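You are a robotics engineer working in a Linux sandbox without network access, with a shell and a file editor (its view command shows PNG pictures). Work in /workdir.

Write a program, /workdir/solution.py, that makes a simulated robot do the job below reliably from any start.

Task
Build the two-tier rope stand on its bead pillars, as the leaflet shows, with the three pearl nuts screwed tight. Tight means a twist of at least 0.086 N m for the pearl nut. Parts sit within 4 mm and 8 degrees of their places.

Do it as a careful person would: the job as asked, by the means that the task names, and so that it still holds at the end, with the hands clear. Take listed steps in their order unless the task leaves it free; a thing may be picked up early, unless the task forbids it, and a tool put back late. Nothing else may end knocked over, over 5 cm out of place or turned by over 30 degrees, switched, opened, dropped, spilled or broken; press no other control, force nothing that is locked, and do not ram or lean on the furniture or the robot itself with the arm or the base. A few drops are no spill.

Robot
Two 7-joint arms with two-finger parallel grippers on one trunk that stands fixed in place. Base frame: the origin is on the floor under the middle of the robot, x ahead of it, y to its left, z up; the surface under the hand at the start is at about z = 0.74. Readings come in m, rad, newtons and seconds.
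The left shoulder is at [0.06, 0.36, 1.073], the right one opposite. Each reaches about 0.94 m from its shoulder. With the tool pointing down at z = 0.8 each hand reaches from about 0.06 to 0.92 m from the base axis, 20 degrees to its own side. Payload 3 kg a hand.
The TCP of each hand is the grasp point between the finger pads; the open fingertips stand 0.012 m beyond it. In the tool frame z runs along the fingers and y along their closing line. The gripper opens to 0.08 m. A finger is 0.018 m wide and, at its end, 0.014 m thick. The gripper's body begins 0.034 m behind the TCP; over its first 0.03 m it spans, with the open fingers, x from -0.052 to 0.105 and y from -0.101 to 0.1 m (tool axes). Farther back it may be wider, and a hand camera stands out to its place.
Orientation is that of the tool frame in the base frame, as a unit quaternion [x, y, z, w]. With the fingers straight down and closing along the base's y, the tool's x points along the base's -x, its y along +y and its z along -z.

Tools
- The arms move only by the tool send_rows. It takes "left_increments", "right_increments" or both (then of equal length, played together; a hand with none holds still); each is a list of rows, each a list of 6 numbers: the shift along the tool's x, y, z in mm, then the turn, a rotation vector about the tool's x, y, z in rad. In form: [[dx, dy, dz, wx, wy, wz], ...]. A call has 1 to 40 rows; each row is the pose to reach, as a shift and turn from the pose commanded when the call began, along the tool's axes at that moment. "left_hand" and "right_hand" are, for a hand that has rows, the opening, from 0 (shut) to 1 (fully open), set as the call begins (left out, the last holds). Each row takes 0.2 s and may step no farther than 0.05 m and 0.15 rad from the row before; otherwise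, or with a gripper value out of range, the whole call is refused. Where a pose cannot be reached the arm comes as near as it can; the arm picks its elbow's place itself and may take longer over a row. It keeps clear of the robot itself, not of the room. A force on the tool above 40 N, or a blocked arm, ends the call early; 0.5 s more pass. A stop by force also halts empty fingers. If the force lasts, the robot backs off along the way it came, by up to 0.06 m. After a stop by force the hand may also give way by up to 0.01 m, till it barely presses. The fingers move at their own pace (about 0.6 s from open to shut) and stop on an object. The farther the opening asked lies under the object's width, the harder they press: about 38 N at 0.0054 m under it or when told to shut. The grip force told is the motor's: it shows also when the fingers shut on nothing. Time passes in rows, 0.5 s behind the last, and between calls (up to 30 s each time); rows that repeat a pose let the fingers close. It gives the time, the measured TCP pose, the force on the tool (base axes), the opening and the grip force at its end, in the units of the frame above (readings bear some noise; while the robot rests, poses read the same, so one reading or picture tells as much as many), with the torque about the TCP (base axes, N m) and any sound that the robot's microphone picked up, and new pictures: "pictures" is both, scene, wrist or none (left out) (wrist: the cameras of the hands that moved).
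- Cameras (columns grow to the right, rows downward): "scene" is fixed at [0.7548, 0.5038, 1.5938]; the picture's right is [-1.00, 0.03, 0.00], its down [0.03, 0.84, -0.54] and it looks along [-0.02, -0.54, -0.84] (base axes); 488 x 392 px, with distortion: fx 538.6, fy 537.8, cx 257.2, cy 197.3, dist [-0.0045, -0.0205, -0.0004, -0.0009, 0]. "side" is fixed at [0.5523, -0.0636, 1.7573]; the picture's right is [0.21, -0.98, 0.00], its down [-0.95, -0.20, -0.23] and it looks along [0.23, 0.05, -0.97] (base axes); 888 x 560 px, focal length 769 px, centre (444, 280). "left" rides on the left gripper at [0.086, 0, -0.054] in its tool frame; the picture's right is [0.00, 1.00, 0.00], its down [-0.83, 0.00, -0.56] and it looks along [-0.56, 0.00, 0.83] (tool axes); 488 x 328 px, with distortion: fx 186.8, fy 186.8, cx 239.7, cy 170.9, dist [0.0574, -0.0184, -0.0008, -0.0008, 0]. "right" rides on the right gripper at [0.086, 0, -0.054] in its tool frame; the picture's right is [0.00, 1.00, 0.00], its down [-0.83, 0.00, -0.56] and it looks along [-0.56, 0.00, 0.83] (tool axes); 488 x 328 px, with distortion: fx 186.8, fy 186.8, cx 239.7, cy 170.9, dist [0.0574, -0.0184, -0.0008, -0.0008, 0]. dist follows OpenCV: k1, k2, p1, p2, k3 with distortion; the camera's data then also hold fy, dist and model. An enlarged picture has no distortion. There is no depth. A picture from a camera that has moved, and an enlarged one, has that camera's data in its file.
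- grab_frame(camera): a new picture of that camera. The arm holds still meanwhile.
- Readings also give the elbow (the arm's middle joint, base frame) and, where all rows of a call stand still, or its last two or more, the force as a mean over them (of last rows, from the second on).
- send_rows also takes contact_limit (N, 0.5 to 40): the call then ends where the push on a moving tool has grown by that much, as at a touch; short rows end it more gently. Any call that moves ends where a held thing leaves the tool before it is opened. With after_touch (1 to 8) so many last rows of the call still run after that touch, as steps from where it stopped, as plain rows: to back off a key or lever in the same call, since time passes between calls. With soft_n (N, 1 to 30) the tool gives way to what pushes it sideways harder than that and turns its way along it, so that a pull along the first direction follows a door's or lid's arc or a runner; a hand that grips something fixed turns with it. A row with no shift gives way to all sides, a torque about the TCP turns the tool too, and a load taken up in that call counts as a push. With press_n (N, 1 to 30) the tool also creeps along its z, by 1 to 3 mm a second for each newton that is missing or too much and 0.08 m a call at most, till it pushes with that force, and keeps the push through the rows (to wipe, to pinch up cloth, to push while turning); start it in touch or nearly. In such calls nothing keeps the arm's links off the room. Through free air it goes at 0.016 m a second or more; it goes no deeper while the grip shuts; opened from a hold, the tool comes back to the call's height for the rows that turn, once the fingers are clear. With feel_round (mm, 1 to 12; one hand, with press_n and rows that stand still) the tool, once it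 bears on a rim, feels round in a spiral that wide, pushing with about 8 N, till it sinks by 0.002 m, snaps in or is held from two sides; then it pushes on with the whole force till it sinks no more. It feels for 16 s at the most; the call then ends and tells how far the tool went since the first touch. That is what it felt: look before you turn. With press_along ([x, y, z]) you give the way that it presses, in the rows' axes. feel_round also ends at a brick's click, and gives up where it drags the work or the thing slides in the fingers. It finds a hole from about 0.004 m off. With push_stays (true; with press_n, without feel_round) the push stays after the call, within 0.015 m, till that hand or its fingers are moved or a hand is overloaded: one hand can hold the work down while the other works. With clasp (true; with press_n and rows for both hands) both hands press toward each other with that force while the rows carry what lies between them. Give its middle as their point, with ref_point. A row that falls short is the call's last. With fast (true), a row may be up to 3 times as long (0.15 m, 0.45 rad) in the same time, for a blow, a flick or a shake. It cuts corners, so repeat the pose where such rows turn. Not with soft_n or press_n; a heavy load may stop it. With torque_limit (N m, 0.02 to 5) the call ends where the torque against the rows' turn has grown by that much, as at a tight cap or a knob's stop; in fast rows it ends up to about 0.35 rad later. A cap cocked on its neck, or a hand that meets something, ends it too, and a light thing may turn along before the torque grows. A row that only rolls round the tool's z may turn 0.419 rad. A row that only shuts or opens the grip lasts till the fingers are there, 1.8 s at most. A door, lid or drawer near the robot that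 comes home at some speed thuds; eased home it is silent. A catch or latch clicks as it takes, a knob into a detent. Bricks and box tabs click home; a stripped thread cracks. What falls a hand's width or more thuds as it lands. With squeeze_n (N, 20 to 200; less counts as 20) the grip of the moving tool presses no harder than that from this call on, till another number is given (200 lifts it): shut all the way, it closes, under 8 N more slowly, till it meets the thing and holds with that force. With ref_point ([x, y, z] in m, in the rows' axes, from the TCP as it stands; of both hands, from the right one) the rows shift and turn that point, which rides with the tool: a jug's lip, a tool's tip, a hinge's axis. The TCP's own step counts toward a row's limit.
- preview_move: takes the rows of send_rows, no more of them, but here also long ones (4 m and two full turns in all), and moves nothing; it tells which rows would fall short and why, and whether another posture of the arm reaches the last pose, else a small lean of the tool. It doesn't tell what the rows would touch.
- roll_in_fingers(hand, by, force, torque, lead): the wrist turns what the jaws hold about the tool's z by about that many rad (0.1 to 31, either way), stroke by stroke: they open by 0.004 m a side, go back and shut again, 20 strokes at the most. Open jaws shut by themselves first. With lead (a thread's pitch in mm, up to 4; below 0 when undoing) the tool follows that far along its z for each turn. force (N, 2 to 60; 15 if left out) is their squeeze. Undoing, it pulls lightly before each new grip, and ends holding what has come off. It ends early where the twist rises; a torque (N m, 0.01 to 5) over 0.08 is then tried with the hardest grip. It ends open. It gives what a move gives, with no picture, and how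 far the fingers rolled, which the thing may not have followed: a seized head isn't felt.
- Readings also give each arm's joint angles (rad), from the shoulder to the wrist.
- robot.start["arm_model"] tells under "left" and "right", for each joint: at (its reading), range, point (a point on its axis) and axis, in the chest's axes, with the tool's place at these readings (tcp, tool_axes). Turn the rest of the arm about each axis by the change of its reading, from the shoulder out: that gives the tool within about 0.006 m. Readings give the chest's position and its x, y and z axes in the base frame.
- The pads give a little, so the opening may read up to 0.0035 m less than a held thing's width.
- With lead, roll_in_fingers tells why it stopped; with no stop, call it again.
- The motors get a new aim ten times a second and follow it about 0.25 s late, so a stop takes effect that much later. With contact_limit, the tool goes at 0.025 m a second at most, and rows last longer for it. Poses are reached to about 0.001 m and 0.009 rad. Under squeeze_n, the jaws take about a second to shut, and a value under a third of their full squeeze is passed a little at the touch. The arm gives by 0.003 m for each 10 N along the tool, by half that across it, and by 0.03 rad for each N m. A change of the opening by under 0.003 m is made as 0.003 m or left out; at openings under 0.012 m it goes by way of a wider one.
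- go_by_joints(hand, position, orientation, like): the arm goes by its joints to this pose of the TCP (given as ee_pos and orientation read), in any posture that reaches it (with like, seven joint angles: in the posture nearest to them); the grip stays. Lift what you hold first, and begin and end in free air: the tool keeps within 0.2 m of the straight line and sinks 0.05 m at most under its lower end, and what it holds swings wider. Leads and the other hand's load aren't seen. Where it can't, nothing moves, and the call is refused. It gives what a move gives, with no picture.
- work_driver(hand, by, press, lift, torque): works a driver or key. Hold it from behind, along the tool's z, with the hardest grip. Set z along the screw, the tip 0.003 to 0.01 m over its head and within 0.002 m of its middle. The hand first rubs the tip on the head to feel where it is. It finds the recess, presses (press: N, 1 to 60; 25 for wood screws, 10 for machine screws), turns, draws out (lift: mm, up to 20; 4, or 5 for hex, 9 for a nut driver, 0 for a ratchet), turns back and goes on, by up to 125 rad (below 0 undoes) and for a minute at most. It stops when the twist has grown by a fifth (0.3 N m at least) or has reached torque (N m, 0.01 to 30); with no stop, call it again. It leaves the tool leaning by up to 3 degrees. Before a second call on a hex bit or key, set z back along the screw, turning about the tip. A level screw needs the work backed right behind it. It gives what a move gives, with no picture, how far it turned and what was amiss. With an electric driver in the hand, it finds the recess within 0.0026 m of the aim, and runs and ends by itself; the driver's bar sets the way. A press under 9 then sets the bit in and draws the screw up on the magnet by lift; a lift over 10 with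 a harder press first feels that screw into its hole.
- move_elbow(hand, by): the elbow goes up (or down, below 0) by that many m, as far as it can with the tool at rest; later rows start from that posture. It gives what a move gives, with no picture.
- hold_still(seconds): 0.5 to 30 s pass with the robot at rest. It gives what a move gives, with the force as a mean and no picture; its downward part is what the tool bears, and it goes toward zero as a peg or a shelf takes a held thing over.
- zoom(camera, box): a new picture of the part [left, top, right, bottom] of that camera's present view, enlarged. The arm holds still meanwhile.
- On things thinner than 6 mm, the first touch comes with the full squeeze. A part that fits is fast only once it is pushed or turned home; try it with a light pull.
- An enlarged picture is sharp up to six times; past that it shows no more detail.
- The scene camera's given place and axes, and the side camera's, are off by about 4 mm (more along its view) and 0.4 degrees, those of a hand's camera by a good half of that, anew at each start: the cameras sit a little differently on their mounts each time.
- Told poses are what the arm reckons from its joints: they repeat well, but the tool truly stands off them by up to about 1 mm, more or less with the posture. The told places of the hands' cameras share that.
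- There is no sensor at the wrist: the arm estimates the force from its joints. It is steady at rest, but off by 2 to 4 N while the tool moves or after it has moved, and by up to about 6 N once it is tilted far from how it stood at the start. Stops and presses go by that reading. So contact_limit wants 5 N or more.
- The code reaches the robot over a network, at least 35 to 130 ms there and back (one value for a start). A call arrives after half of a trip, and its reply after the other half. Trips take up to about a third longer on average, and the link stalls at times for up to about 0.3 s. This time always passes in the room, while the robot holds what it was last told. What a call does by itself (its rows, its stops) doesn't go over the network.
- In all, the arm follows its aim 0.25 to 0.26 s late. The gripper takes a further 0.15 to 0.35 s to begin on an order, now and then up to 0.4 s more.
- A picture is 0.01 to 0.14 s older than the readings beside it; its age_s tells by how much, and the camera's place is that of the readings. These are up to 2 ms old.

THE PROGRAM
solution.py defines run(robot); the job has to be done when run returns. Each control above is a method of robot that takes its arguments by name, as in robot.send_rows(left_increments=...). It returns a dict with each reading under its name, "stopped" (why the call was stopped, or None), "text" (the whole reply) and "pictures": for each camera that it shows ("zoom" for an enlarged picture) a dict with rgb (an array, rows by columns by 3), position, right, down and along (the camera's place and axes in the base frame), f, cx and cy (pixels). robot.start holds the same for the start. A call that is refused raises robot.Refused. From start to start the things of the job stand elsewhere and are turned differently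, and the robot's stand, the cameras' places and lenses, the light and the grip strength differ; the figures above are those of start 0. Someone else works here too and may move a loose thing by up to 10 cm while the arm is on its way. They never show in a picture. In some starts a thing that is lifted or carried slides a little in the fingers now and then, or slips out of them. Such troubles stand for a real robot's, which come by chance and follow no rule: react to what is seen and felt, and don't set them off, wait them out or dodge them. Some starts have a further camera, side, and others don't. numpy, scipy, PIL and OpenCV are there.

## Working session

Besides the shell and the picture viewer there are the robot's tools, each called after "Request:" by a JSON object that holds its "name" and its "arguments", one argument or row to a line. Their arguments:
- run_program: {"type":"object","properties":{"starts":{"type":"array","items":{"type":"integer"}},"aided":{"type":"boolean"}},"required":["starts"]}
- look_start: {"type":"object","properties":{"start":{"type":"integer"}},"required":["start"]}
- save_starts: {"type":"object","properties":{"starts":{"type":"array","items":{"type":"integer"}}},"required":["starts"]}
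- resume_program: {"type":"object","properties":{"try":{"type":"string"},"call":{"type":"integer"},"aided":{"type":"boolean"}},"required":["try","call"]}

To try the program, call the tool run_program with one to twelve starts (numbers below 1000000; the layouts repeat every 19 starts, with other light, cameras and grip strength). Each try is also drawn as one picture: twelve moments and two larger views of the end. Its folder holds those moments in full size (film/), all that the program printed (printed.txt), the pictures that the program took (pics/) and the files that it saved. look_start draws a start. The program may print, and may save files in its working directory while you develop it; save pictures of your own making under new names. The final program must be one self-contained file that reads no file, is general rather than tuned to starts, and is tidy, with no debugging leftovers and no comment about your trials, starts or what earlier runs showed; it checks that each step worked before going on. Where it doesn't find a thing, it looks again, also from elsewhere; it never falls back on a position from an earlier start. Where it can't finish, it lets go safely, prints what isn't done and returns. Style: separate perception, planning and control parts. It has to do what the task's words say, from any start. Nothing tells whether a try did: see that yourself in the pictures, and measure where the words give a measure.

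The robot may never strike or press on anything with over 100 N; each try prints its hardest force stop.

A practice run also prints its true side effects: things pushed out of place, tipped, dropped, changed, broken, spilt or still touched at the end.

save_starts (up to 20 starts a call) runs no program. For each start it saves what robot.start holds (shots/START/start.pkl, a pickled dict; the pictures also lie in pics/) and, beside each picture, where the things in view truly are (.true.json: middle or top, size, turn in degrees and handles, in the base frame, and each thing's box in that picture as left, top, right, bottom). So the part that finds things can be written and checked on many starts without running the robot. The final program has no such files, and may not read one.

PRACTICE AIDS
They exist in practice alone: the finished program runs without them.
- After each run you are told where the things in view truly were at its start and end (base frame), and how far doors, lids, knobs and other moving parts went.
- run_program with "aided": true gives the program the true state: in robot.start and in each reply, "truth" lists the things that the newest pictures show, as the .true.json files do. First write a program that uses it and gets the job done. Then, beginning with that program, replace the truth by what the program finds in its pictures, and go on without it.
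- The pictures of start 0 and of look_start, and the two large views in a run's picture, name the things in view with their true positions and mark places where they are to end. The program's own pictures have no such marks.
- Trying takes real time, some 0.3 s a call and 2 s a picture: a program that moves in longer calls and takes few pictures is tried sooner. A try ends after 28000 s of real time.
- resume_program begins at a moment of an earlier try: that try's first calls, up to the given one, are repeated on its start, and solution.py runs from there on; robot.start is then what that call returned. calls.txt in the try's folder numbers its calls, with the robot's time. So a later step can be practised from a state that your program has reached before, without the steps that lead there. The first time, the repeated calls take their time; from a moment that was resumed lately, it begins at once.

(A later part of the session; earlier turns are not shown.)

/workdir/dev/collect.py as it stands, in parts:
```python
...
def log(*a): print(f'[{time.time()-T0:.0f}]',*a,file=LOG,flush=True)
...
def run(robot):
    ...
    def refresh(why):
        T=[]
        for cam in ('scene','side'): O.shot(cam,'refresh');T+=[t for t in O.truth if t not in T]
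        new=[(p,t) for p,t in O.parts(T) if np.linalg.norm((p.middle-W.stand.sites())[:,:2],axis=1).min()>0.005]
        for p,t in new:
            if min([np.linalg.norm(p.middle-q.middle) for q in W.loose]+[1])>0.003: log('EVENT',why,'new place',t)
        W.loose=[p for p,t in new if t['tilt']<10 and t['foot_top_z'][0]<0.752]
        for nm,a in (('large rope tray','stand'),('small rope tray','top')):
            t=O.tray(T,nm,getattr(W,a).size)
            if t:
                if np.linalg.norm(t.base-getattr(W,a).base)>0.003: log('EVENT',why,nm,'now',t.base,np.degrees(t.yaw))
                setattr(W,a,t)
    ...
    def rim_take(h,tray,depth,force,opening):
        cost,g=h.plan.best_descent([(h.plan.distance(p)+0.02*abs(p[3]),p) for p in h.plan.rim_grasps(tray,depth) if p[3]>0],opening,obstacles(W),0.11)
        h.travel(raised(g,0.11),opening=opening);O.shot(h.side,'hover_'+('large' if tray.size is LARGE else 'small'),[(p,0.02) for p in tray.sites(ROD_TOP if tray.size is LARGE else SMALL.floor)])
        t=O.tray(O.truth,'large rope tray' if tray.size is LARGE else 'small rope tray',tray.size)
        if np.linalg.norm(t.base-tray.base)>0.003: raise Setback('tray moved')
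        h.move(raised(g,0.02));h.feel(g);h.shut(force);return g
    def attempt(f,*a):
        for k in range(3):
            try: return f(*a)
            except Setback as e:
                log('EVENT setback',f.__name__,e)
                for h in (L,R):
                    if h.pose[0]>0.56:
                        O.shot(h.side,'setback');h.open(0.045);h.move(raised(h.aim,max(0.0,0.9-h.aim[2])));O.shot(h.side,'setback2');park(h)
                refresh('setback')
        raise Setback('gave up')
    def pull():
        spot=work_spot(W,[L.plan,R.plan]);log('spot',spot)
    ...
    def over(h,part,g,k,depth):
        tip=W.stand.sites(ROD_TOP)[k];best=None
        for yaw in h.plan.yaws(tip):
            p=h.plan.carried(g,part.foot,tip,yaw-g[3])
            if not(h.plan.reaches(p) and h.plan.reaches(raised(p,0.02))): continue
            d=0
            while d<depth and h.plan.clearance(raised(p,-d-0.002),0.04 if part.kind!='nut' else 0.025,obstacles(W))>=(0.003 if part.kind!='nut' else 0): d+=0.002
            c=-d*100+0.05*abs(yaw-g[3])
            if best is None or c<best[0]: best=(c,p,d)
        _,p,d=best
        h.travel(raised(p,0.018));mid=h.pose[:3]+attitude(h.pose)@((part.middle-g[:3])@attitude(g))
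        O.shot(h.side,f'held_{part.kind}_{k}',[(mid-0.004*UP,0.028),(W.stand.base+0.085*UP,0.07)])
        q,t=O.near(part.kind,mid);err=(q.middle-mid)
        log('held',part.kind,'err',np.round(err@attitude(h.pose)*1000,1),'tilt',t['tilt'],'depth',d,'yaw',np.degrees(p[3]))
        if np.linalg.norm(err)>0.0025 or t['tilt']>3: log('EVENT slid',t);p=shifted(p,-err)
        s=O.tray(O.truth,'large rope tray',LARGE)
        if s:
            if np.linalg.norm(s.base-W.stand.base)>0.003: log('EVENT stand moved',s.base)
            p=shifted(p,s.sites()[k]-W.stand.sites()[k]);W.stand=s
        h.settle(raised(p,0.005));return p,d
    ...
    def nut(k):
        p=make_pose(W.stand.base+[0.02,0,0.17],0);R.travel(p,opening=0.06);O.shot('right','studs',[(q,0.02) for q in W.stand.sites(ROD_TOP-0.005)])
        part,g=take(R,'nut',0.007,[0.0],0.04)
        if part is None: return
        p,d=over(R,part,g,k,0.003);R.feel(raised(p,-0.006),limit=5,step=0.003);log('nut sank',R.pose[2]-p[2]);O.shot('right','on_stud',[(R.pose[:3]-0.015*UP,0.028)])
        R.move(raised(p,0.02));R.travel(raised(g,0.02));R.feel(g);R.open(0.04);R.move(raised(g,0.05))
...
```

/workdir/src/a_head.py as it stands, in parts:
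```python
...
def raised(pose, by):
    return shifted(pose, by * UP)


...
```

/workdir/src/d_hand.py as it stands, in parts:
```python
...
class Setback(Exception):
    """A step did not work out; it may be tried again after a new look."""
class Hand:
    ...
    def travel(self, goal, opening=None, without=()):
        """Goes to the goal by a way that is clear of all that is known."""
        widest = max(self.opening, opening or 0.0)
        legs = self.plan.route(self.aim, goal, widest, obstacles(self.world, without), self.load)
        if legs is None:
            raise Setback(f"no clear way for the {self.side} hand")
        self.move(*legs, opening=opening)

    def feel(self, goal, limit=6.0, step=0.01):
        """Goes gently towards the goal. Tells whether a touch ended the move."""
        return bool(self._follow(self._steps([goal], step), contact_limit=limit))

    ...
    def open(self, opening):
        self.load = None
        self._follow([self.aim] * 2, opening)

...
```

```bash
cd /workdir; for s in 0 1 2 3 5 6; do echo "== $s"; tail -1 runs/016_start$s/log.txt | cut -c1-40; grep -h 'EVENT\|held\|sank' runs/016_start$s/log.txt | cut -c1-230 | sed 's/depth.*//' ; done
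```

```text
== 0
[647] EVENT end small rope tray now [ 0.
[106] held blue err [-0.1  0.2 -0.3] tilt 0 
[134] held blue err [ 0.1 -0.6 -0.2] tilt 0 
[165] held blue err [ 0.3 -0.9 -0.1] tilt 0 
[199] held pearl err [-0.2  0.5  0.4] tilt 0 
[230] held pearl err [-1.  -0.6  0.6] tilt 0 
[268] held pearl err [-0.1  0.8 -1.3] tilt 0 
[298] held blue err [ 0.2 -0.3  0.2] tilt 0 
[334] held blue err [-0.1  0.8  0.4] tilt 0 
[361] held blue err [ 0.1 -0.1  0.1] tilt 0 
[406] held top [-1.   0.  -1.5] 0 -90.0
[414] top sank -0.014900000000000024
[420] EVENT lid small rope tray now [ 0.696 -0.027  0.837] 0.0
[452] held nut err [-0.5 -0.4  0.8] tilt 0 
[463] nut sank -0.0032999999999999696
[527] held nut err [-0.3 -0.3 -0.1] tilt 0 
[527] EVENT stand moved [ 0.717 -0.028  0.749]
[543] nut sank -0.0036999999999999256
[595] held nut err [ 0.4 -0.7 -1.6] tilt 0 
[595] EVENT stand moved [ 0.703 -0.022  0.749]
[606] nut sank -0.0041999999999999815
[647] EVENT end new place {'name': 'pillar bead', 'centre': [0.666, -0.076, 0.824], 'size': [0.03, 0.03, 0.026], 'yaw': -80.0, 'tilt': 0, 'foot_top_z': [0.811, 0.837]}
[647] EVENT end new place {'name': 'pillar bead', 'centre': [0.666, -0.075, 0.772], 'size': [0.03, 0.03, 0.026], 'yaw': -92.0, 'tilt': 0, 'foot_top_z': [0.759, 0.785]}
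[647] EVENT end new place {'name': 'pillar bead', 'centre': [0.731, -0.038, 0.772], 'size': [0.03, 0.03, 0.026], 'yaw': -89.0, 'tilt': 0, 'foot_top_z': [0.759, 0.785]}
[647] EVENT end new place {'name': 'pillar pearl', 'centre': [0.666, 0.0, 0.798], 'size': [0.03, 0.03, 0.026], 'yaw': -89.0, 'tilt': 0, 'foot_top_z': [0.785, 0.811]}
[647] EVENT end new place {'name': 'pillar pearl', 'centre': [0.731, -0.038, 0.798], 'size': [0.03, 0.03, 0.026], 'yaw': -91.0, 'tilt': 0, 'foot_top_z': [0.785, 0.811]}
[647] EVENT end new place {'name': 'pillar pearl', 'centre': [0.666, -0.075, 0.798], 'size': [0.03, 0.03, 0.026], 'yaw': -90.0, 'tilt': 0, 'foot_top_z': [0.785, 0.811]}
[647] EVENT end new place {'name': 'pillar bead', 'centre': [0.732, -0.038, 0.824], 'size': [0.03, 0.03, 0.026], 'yaw': -91.0, 'tilt': 0, 'foot_top_z': [0.811, 0.837]}
[647] EVENT end new place {'name': 'pillar bead', 'centre': [0.665, 0.0, 0.824], 'size': [0.03, 0.03, 0.026], 'yaw': -99.0, 'tilt': 0, 'foot_top_z': [0.811, 0.837]}
[647] EVENT end new place {'name': 'pillar bead', 'centre': [0.665, 0.0, 0.772], 'size': [0.03, 0.03, 0.026], 'yaw': -90.0, 'tilt': 0, 'foot_top_z': [0.759, 0.785]}
[647] EVENT end new place {'name': 'pearl nut', 'centre': [0.679, -0.204, 0.767], 'size': [0.026, 0.025, 0.036], 'yaw': -92.0, 'tilt': 0, 'foot_top_z': [0.749, 0.785]}
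[647] EVENT end new place {'name': 'pearl nut', 'centre': [0.681, -0.274, 0.767], 'size': [0.026, 0.025, 0.036], 'yaw': -88.0, 'tilt': 0, 'foot_top_z': [0.749, 0.785]}
[647] EVENT end new place {'name': 'pearl nut', 'centre': [0.688, -0.35, 0.767], 'size': [0.026, 0.025, 0.036], 'yaw': -90.0, 'tilt': 0, 'foot_top_z': [0.749, 0.785]}
[647] EVENT end large rope tray now [ 0.688 -0.038  0.749] 0.0
[647] EVENT end small rope tray now [ 0.687 -0.038  0.837] 0.0
== 1
[416]   260 270.2 r [0.7157, -0.0255, 0.
[107] held blue err [-0.1 -0.6 -0.4] tilt 0 
[134] held blue err [-1.2 -1.1  0.1] tilt 0 
[167] held blue err [ 0.2 -0.3  0.3] tilt 0 
[196] held pearl err [ 0.2 -0.3  0.6] tilt 0 
[222] held pearl err [ 0.2 -0.6 -1.1] tilt 0 
[258] held pearl err [-1.2 -0.3 -0.2] tilt 1 
[289]   181 192.8 l [0.7245, 0.1109, 0.8866] w 0.0225 0.0 f [-0.4, -0.3, -1.8] q [0.1, 0.7, 0.3, 1.5, -0.3, 0.9, -0.6] {} stopped in row 5 (left hand): the held thing left the tool; the commanded pose is now the measured one
[289] EVENT setback bead the left hand did not get there (stopped in row 5 (left hand): the held thing left the tool; the commanded pose is now the measured one)
[297] EVENT setback new place {'name': 'pillar bead', 'centre': [0.703, 0.08, 0.762], 'size': [0.03, 0.03, 0.026], 'yaw': 41.0, 'tilt': 180, 'foot_top_z': [0.749, 0.775]}
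[318] held blue err [-0.  -0.5 -0. ] tilt 0 
[357] held blue err [ 1.  -0.2 -0.5] tilt 0 
[375] EVENT none left blue
[381] EVENT beads new place {'name': 'pillar bead', 'centre': [0.703, 0.08, 0.762], 'size': [0.03, 0.03, 0.026], 'yaw': 41.0, 'tilt': 180, 'foot_top_z': [0.749, 0.775]}
[408]   252 260.9 r [0.6613, -0.1031, 0.8928] w 0.0 31.5 f [-0.4, 1.8, 0.1] q [0.1, 0.6, 0.3, 1.8, -0.2, 0.8, -1.0] {} stopped in row 12 (right hand): the held thing left the tool; the commanded pose is now the measured one
[408] EVENT setback lid the right hand did not get there (stopped in row 12 (right hand): the held thing left the tool; the commanded pose is now the measured one)
[414] EVENT setback new place {'name': 'pillar bead', 'centre': [0.703, 0.08, 0.762], 'size': [0.03, 0.03, 0.026], 'yaw': 41.0, 'tilt': 180, 'foot_top_z': [0.749, 0.775]}
[414] EVENT setback new place {'name': 'pearl nut', 'centre': [0.681, -0.199, 0.767], 'size': [0.026, 0.025, 0.036], 'yaw': -93.0, 'tilt': 0, 'foot_top_z': [0.749, 0.785]}
[414] EVENT setback small rope tray now [ 0.725 -0.163  0.735] -2.0
== 2
[660] EVENT end small rope tray now [ 0.
[115] held blue err [ 0.2 -0.7 -0.8] tilt 0 
[149] held blue err [-0.8 -0.1 -0.7] tilt 0 
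[181] held blue err [ 0.4  0.2 -0.1] tilt 0 
[211] held pearl err [ 0.  -0.4  0.4] tilt 0 
[241] held pearl err [-0.7  0.1 -0.2] tilt 0 
[244] EVENT touch at -0.0020999999999999908
[274] held pearl err [0.6 0.5 0.5] tilt 0 
[281] EVENT touch at -0.010639231012048889
[312] held blue err [ 0.7 -0.6  0.8] tilt 0 
[347] held blue err [-0.3 -0.4 -0.1] tilt 0 
[380] held blue err [-1.  -0.   0.4] tilt 0 
[422] held top [ 0.   0.  -0.5] 1 -88.0
[429] top sank -0.014700000000000046
[435] EVENT lid small rope tray now [ 0.693 -0.032  0.837] 2.0
[471] held nut err [-1.  -0.4  0.8] tilt 0 
[481] nut sank -0.0030999999999999917
[547] held nut err [-0.3 -0.4 -0.4] tilt 1 
[547] EVENT stand moved [ 0.713 -0.036  0.749]
[558] nut sank -0.0011999999999999789
[606] held nut err [0.1 0.1 0.4] tilt 0 
[617] nut sank -0.0032999999999999696
[660] EVENT end new place {'name': 'pillar bead', 'centre': [0.675, -0.088, 0.824], 'size': [0.03, 0.03, 0.026], 'yaw': -86.0, 'tilt': 0, 'foot_top_z': [0.811, 0.837]}
[660] EVENT end new place {'name': 'pillar bead', 'centre': [0.676, -0.088, 0.772], 'size': [0.03, 0.03, 0.026], 'yaw': -91.0, 'tilt': 0, 'foot_top_z': [0.759, 0.785]}
[660] EVENT end new place {'name': 'pillar bead', 'centre': [0.741, -0.049, 0.772], 'size': [0.03, 0.03, 0.026], 'yaw': -89.0, 'tilt': 0, 'foot_top_z': [0.759, 0.785]}
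[660] EVENT end new place {'name': 'pillar pearl', 'centre': [0.675, -0.012, 0.798], 'size': [0.03, 0.03, 0.026], 'yaw': -81.0, 'tilt': 0, 'foot_top_z': [0.785, 0.811]}
[660] EVENT end new place {'name': 'pillar pearl', 'centre': [0.741, -0.05, 0.798], 'size': [0.03, 0.03, 0.026], 'yaw': -95.0, 'tilt': 0, 'foot_top_z': [0.785, 0.811]}
[660] EVENT end new place {'name': 'pillar pearl', 'centre': [0.675, -0.089, 0.798], 'size': [0.03, 0.03, 0.026], 'yaw': -69.0, 'tilt': 0, 'foot_top_z': [0.785, 0.811]}
[660] EVENT end new place {'name': 'pillar bead', 'centre': [0.741, -0.05, 0.824], 'size': [0.03, 0.03, 0.026], 'yaw': -99.0, 'tilt': 0, 'foot_top_z': [0.811, 0.837]}
[660] EVENT end new place {'name': 'pillar bead', 'centre': [0.676, -0.012, 0.824], 'size': [0.03, 0.03, 0.026], 'yaw': -86.0, 'tilt': 0, 'foot_top_z': [0.811, 0.837]}
[660] EVENT end new place {'name': 'pillar bead', 'centre': [0.676, -0.011, 0.772], 'size': [0.03, 0.03, 0.026], 'yaw': -88.0, 'tilt': 0, 'foot_top_z': [0.759, 0.785]}
[660] EVENT end new place {'name': 'pearl nut', 'centre': [0.685, -0.215, 0.767], 'size': [0.026, 0.025, 0.036], 'yaw': -91.0, 'tilt': 0, 'foot_top_z': [0.749, 0.785]}
[660] EVENT end new place {'name': 'pearl nut', 'centre': [0.689, -0.288, 0.767], 'size': [0.026, 0.025, 0.036], 'yaw': -90.0, 'tilt': 0, 'foot_top_z': [0.749, 0.785]}
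[660] EVENT end new place {'name': 'pearl nut', 'centre': [0.694, -0.363, 0.767], 'size': [0.026, 0.025, 0.036], 'yaw': -91.0, 'tilt': 0, 'foot_top_z': [0.749, 0.785]}
[660] EVENT end large rope tray now [ 0.697 -0.05   0.749] 0.0
[660] EVENT end small rope tray now [ 0.696 -0.05   0.837] 0.0
== 3
[659] EVENT end small rope tray now [ 0.
[109] held blue err [-0.7 -0.1  0.3] tilt 0 
[137] held blue err [ 0.5 -0.2  0.6] tilt 0 
[166] held blue err [-0.7 -0.1 -0.5] tilt 0 
[196] held pearl err [-0.1  0.4  0.9] tilt 1 
[212] EVENT setback bead part moved
[219] EVENT setback new place {'name': 'pillar pearl', 'centre': [0.818, 0.194, 0.762], 'size': [0.03, 0.03, 0.026], 'yaw': -91.0, 'tilt': 0, 'foot_top_z': [0.749, 0.775]}
[241] held pearl err [ 1.  -0.2  0.4] tilt 1 
[278] held pearl err [ 0.7 -0.2 -0.4] tilt 2 
[313] held blue err [-1.4 -0.6  0.1] tilt 0 
[348] held blue err [0.1 0.2 0.6] tilt 0 
[380] held blue err [0.6 0.5 0.1] tilt 0 
[421] held top [ 0.  -2.  -0.5] 0 -92.0
[430] top sank -0.015800000000000036
[436] EVENT lid small rope tray now [ 0.697 -0.028  0.837] -2.0
[467] held nut err [ 0.2 -1.2  1.3] tilt 0 
[483] nut sank -0.0024999999999999467
[547] held nut err [-0.8 -1.2  0.2] tilt 0 
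[547] EVENT stand moved [ 0.717 -0.03   0.749]
[559] nut sank -0.0025999999999999357
[615] held nut err [-0.3 -1.3 -0.5] tilt 1 
[626] nut sank -0.0018999999999999018
[659] EVENT end new place {'name': 'pearl nut', 'centre': [0.685, -0.2, 0.767], 'size': [0.026, 0.025, 0.036], 'yaw': -90.0, 'tilt': 0, 'foot_top_z': [0.749, 0.785]}
[659] EVENT end new place {'name': 'pearl nut', 'centre': [0.686, -0.275, 0.767], 'size': [0.026, 0.025, 0.036], 'yaw': -90.0, 'tilt': 0, 'foot_top_z': [0.749, 0.785]}
[659] EVENT end new place {'name': 'pearl nut', 'centre': [0.689, -0.352, 0.767], 'size': [0.026, 0.025, 0.036], 'yaw': -94.0, 'tilt': 0, 'foot_top_z': [0.749, 0.785]}
[659] EVENT end small rope tray now [ 0.718 -0.031  0.837] -2.0
== 5
[628] EVENT end small rope tray now [ 0.
[103] held blue err [-0.7 -0.4 -0.3] tilt 0 
[130] held blue err [-0.5 -0.4  0. ] tilt 0 
[136] EVENT touch at -0.010599999999999943
[161] held blue err [-0.3  0.1 -0.3] tilt 0 
[188] held pearl err [ 0.4 -0.4 -0.3] tilt 0 
[215] held pearl err [-0.5 -0.  -0.3] tilt 0 
[230] EVENT setback bead part moved
[238] EVENT setback new place {'name': 'pillar pearl', 'centre': [0.778, 0.222, 0.762], 'size': [0.03, 0.03, 0.026], 'yaw': -88.0, 'tilt': 0, 'foot_top_z': [0.749, 0.775]}
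[260] held pearl err [-0.2 -0.   0.7] tilt 0 
[292] held blue err [ 0.3 -0.5  0.5] tilt 0 
[321] held blue err [0.5 0.2 0.9] tilt 0 
[352] held blue err [ 0.2  0.4 -0.4] tilt 0 
[393] held top [ 1.  -1.  -0.5] 0 -93.0
[400] top sank -0.0026000000000000467
[406] EVENT lid small rope tray now [ 0.691 -0.039  0.837] -1.0
[437] held nut err [-1.3 -0.7 -0. ] tilt 1 
[447] nut sank -0.0033999999999999586
[508] held nut err [-0.5 -0.5  0.7] tilt 1 
[508] EVENT stand moved [ 0.713 -0.042  0.749]
[520] nut sank -0.0027999999999999137
[578] held nut err [-0.  -0.8  0.6] tilt 0 
[578] EVENT stand moved [ 0.702 -0.043  0.749]
[590] nut sank -0.0028999999999999027
[628] EVENT end new place {'name': 'pillar bead', 'centre': [0.664, -0.094, 0.824], 'size': [0.03, 0.03, 0.026], 'yaw': -95.0, 'tilt': 0, 'foot_top_z': [0.811, 0.837]}
[628] EVENT end new place {'name': 'pillar bead', 'centre': [0.664, -0.094, 0.772], 'size': [0.03, 0.03, 0.026], 'yaw': -91.0, 'tilt': 0, 'foot_top_z': [0.759, 0.785]}
[628] EVENT end new place {'name': 'pillar bead', 'centre': [0.73, -0.059, 0.772], 'size': [0.03, 0.03, 0.026], 'yaw': -90.0, 'tilt': 0, 'foot_top_z': [0.759, 0.785]}
[628] EVENT end new place {'name': 'pillar pearl', 'centre': [0.665, -0.019, 0.798], 'size': [0.03, 0.03, 0.026], 'yaw': -86.0, 'tilt': 0, 'foot_top_z': [0.785, 0.811]}
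[628] EVENT end new place {'name': 'pillar pearl', 'centre': [0.73, -0.059, 0.798], 'size': [0.03, 0.03, 0.026], 'yaw': -90.0, 'tilt': 0, 'foot_top_z': [0.785, 0.811]}
[628] EVENT end new place {'name': 'pillar pearl', 'centre': [0.663, -0.095, 0.798], 'size': [0.03, 0.03, 0.026], 'yaw': -97.0, 'tilt': 0, 'foot_top_z': [0.785, 0.811]}
[628] EVENT end new place {'name': 'pillar bead', 'centre': [0.731, -0.058, 0.824], 'size': [0.03, 0.03, 0.026], 'yaw': -90.0, 'tilt': 0, 'foot_top_z': [0.811, 0.837]}
[628] EVENT end new place {'name': 'pillar bead', 'centre': [0.666, -0.019, 0.824], 'size': [0.03, 0.03, 0.026], 'yaw': -81.0, 'tilt': 0, 'foot_top_z': [0.811, 0.837]}
[628] EVENT end new place {'name': 'pillar bead', 'centre': [0.666, -0.018, 0.772], 'size': [0.03, 0.03, 0.026], 'yaw': -91.0, 'tilt': 0, 'foot_top_z': [0.759, 0.785]}
[628] EVENT end new place {'name': 'pearl nut', 'centre': [0.667, -0.215, 0.767], 'size': [0.026, 0.025, 0.036], 'yaw': -91.0, 'tilt': 0, 'foot_top_z': [0.749, 0.785]}
[628] EVENT end new place {'name': 'pearl nut', 'centre': [0.671, -0.288, 0.767], 'size': [0.026, 0.025, 0.036], 'yaw': -91.0, 'tilt': 0, 'foot_top_z': [0.749, 0.785]}
[628] EVENT end new place {'name': 'pearl nut', 'centre': [0.678, -0.364, 0.767], 'size': [0.026, 0.025, 0.036], 'yaw': -92.0, 'tilt': 0, 'foot_top_z': [0.749, 0.785]}
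[628] EVENT end large rope tray now [ 0.687 -0.057  0.749] -2.0
[628] EVENT end small rope tray now [ 0.687 -0.057  0.837] -2.0
== 6
[698] EVENT end small rope tray now [ 0.
[116] held blue err [ 0.1 -1.2  0.6] tilt 1 
[154] held blue err [ 0.1 -0.   0. ] tilt 0 
[193] held blue err [-0.2 -1.4 -0.1] tilt 0 
[225] held pearl err [-0.6 -1.  -0.2] tilt 0 
[254] held pearl err [ 0.3 -0.9  0.5] tilt 0 
[290] held pearl err [ 0.3 -0.6 -0.3] tilt 0 
[324] held blue err [ 0.7 -1.3  1.2] tilt 0 
[360] held blue err [ 0.1  0.3 -0.5] tilt 0 
[390] held blue err [-0.2  1.1 -0.4] tilt 0 
[432] held top [0.  0.  0.5] 0 -90.0
[441] top sank -0.015000000000000013
[449] EVENT lid small rope tray now [ 0.692 -0.037  0.837] 0.0
[485] held nut err [ 0.7 -0.2  0.1] tilt 0 
[495] nut sank -0.0035999999999999366
[565] held nut err [ 0.8 -0.2  0.2] tilt 1 
[565] EVENT stand moved [ 0.713 -0.036  0.749]
[575] nut sank -0.0037999999999999146
[644] held nut err [-0.5 -0.2  0.5] tilt 0 
[644] EVENT stand moved [ 0.695 -0.032  0.749]
[660] nut sank -0.0038999999999999035
[698] EVENT end new place {'name': 'pillar bead', 'centre': [0.657, -0.084, 0.824], 'size': [0.03, 0.03, 0.026], 'yaw': -88.0, 'tilt': 0, 'foot_top_z': [0.811, 0.837]}
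[698] EVENT end new place {'name': 'pillar bead', 'centre': [0.657, -0.084, 0.772], 'size': [0.03, 0.03, 0.026], 'yaw': -92.0, 'tilt': 0, 'foot_top_z': [0.759, 0.785]}
[698] EVENT end new place {'name': 'pillar bead', 'centre': [0.722, -0.046, 0.772], 'size': [0.03, 0.03, 0.026], 'yaw': -91.0, 'tilt': 0, 'foot_top_z': [0.759, 0.785]}
[698] EVENT end new place {'name': 'pillar pearl', 'centre': [0.657, -0.007, 0.798], 'size': [0.03, 0.03, 0.026], 'yaw': -88.0, 'tilt': 0, 'foot_top_z': [0.785, 0.811]}
[698] EVENT end new place {'name': 'pillar pearl', 'centre': [0.722, -0.047, 0.798], 'size': [0.03, 0.03, 0.026], 'yaw': -91.0, 'tilt': 0, 'foot_top_z': [0.785, 0.811]}
[698] EVENT end new place {'name': 'pillar pearl', 'centre': [0.657, -0.084, 0.798], 'size': [0.03, 0.03, 0.026], 'yaw': -92.0, 'tilt': 0, 'foot_top_z': [0.785, 0.811]}
[698] EVENT end new place {'name': 'pillar bead', 'centre': [0.722, -0.046, 0.824], 'size': [0.03, 0.03, 0.026], 'yaw': -91.0, 'tilt': 0, 'foot_top_z': [0.811, 0.837]}
[698] EVENT end new place {'name': 'pillar bead', 'centre': [0.656, -0.008, 0.824], 'size': [0.03, 0.03, 0.026], 'yaw': -88.0, 'tilt': 0, 'foot_top_z': [0.811, 0.837]}
[698] EVENT end new place {'name': 'pillar bead', 'centre': [0.657, -0.007, 0.772], 'size': [0.03, 0.03, 0.026], 'yaw': -88.0, 'tilt': 0, 'foot_top_z': [0.759, 0.785]}
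[698] EVENT end new place {'name': 'pearl nut', 'centre': [0.673, -0.213, 0.767], 'size': [0.026, 0.025, 0.036], 'yaw': -89.0, 'tilt': 0, 'foot_top_z': [0.749, 0.785]}
[698] EVENT end new place {'name': 'pearl nut', 'centre': [0.674, -0.286, 0.767], 'size': [0.026, 0.025, 0.036], 'yaw': -90.0, 'tilt': 0, 'foot_top_z': [0.749, 0.785]}
[698] EVENT end new place {'name': 'pearl nut', 'centre': [0.682, -0.358, 0.767], 'size': [0.026, 0.025, 0.036], 'yaw': -88.0, 'tilt': 0, 'foot_top_z': [0.749, 0.785]}
[698] EVENT end large rope tray now [ 0.679 -0.046  0.749] 0.0
[698] EVENT end small rope tray now [ 0.678 -0.046  0.837] 0.0
```

View /workdir/runs/016_start1/film.png

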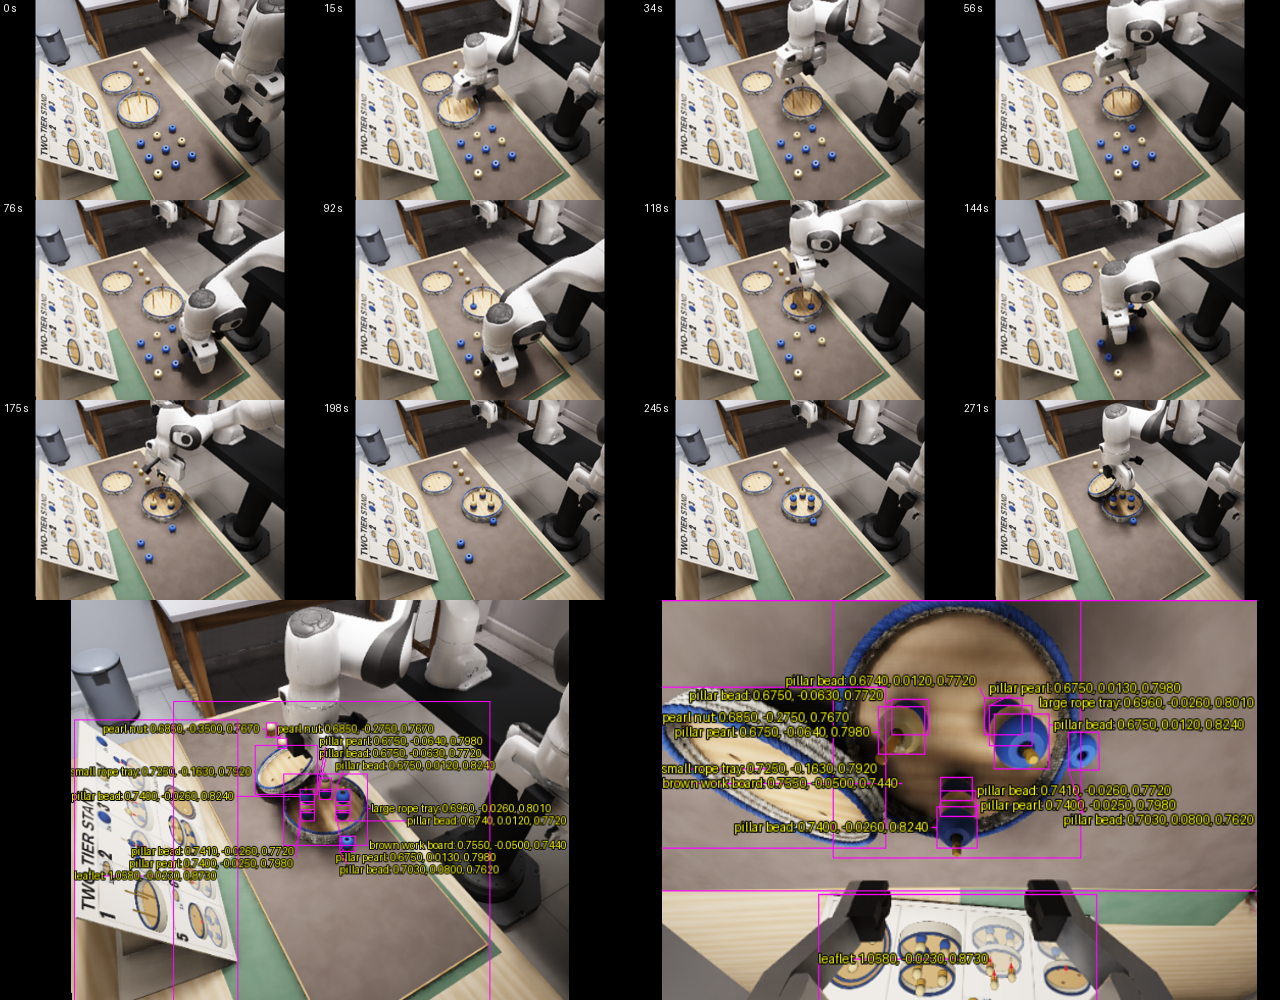

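```bash
cd /workdir && grep -A12 'nut sank' runs/016_start0/log.txt | head -9 | cut -c1-260; grep -B6 'EVENT setback lid' runs/016_start1/log.txt | cut -c1-200; grep -h -B1 'EVENT touch\|top sank -0.002' runs/016_start*/log.txt | cut -c1-330
python3 - <<'E'
s=open('dev/collect.py').read()
s=s.replace("W.loose=[p for p,t in new if t['tilt']<10 and","W.loose=[p for p,t in new if (t['tilt']<10 or t['tilt']>170) and")
s=s.replace("or t['tilt']>3:","or 3<t['tilt']<177:")
s=s.replace("        h.travel(raised(g,0.11),opening=opening)","        if g is None: raise Setback('no rim grasp')\n        h.travel(raised(g,0.11),opening=opening)")
s=s.replace("R.feel(raised(p,-0.006),limit=5,step=0.003);log('nut sank',R.pose[2]-p[2]);","")
s=s.replace("log('EVENT',why,'new place',t)","log('EVENT',why,'new place',t['name'],t['centre'],t['tilt'])")
s=s.replace("        raise Setback('gave up')\n","        log('EVENT gave up')\n")
open('dev/collect.py','w').write(s)
E
cat src/a_head.py src/c_plan.py src/d_hand.py dev/collect.py > solution.py
```

```text
[463] nut sank -0.0032999999999999696
[473]   296 293.9 r [0.7391, -0.0264, 0.9034] w 0.0243 22.0 f [-0.9, 0.6, -0.5] q [0.4, 0.8, 0.0, 1.2, -0.0, 1.1, 0.5] {} 
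[480]   297 298.4 r [0.6852, -0.3502, 0.7994] w 0.0243 22.8 f [-2.2, -1.2, 0.3] q [0.1, 0.6, -0.0, 1.9, 0.0, 0.6, -0.1] {} 
[483]   298 299.7 r [0.685, -0.3504, 0.7812] w 0.0243 22.0 f [-1.0, 0.2, 4.4] q [0.1, 0.7, -0.0, 1.9, 0.0, 0.6, -0.1] {'contact_limit': 6.0} 
[491]   299 301.1 r [0.6845, -0.3503, 0.7793] w 0.0403 0.0 f [-1.9, -0.3, 1.2] q [0.0, 0.7, -0.0, 1.9, 0.0, 0.6, -0.1] {'right_hand': 0.5} 
[491]   300 302.1 r [0.6848, -0.3503, 0.8291] w 0.0403 0.1 f [-1.2, -0.1, -2.5] q [0.1, 0.6, -0.0, 1.9, 0.0, 0.6, -0.1] {} 
[493]   301 305.1 r [0.7157, -0.0262, 0.9189] w 0.0604 0.1 f [-2.3, -1.3, -0.5] q [0.5, 0.7, 0.0, 1.4, -0.0, 1.0, 0.5] {'right_hand': 0.75} 
[495] take nut [ 0.685  -0.275   0.7725] [10.9025  0.    ]
[498]   306 308.6 r [0.6851, -0.2749, 0.8294] w 0.0399 0.0 f [-0.8, 2.1, 0.7] q [0.1, 0.6, -0.0, 1.9, 0.0, 0.7, -0.1] {'right_hand': 0.5} 
[388]   239 252.1 r [0.7449, -0.264, 0.8797] w 0.0239 0.0 f [-0.1, 0.3, 0.3] q [-0.1, 0.7, 0.2, 1.6, -0.2, 0.9, -1.3] {'right_hand': 0.3} 
[391]   244 253.6 r [0.7454, -0.2651, 0.7908] w 0.0239 0.0 f [1.1, 1.4, -0.2] q [-0.0, 0.8, 0.2, 1.6, -0.2, 0.7, -1.3] {} 
[392]   245 255.0 r [0.7449, -0.265, 0.7689] w 0.0239 0.0 f [0.4, 0.6, 0.7] q [-0.0, 0.9, 0.2, 1.6, -0.2, 0.7, -1.3] {'contact_limit': 6.0} 
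[396]   246 256.5 r [0.7451, -0.2652, 0.7695] w 0.0064 41.1 f [0.7, 2.1, -0.1] q [-0.0, 0.9, 0.2, 1.6, -0.2, 0.7, -1.3] {'squeeze_n': 60, 'right_hand': 0.0} 
[402]   251 257.8 r [0.745, -0.2653, 0.7999] w 0.0064 40.5 f [0.3, -0.1, -1.2] q [-0.1, 0.8, 0.2, 1.6, -0.2, 0.8, -1.3] {} 
[408]   252 260.9 r [0.6613, -0.1031, 0.8928] w 0.0 31.5 f [-0.4, 1.8, 0.1] q [0.1, 0.6, 0.3, 1.8, -0.2, 0.8, -1.0] {} stopped in row 12 (right hand): the held thing left the tool; the commanded pose 
[408] EVENT setback lid the right hand did not get there (stopped in row 12 (right hand): the held thing left the tool; the commanded pose is now the measured one)
[244]   149 167.4 l [0.67, 0.0047, 0.8669] w 0.0289 25.5 f [-1.3, -0.9, -0.5] q [0.3, 0.7, 0.2, 1.5, -0.2, 0.9, 0.3] {'contact_limit': 6.0} stopped in row 2 (left hand): the force on the tool changed by as much as was asked; the commanded pose now lies on the row's line, as far along as the tool got
[244] EVENT touch at -0.0020999999999999908
--
[281]   169 191.7 l [0.67, -0.0708, 0.8583] w 0.0292 25.4 f [0.2, -1.0, -0.1] q [0.2, 0.9, 0.6, 1.4, -0.7, 0.9, -2.1] {'contact_limit': 6.0} stopped in row 3 (left hand): the force on the tool changed by as much as was asked; the commanded pose now lies on the row's line, as far along as the tool got
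[281] EVENT touch at -0.010639231012048889
--
[136]   93 102.4 l [0.6697, -0.0018, 0.8584] w 0.0293 25.0 f [0.7, -0.8, 1.2] q [0.4, 0.8, 0.2, 1.5, -0.2, 0.9, 0.4] {'contact_limit': 6.0} stopped in row 3 (left hand): the force on the tool changed by as much as was asked; the commanded pose now lies on the row's line, as far along as the tool got
[136] EVENT touch at -0.010599999999999943
--
[400]   276 268.5 r [0.6166, -0.0383, 0.8704] w 0.0064 44.3 f [-2.5, -0.7, 1.0] q [0.3, 0.6, 0.3, 1.9, -0.2, 0.8, -0.9] {'contact_limit': 6.0} stopped in row 4 (right hand): the force on the tool changed by as much as was asked; the commanded pose now lies on the row's line, as far along as the tool got
[400] top sank -0.0026000000000000467
```

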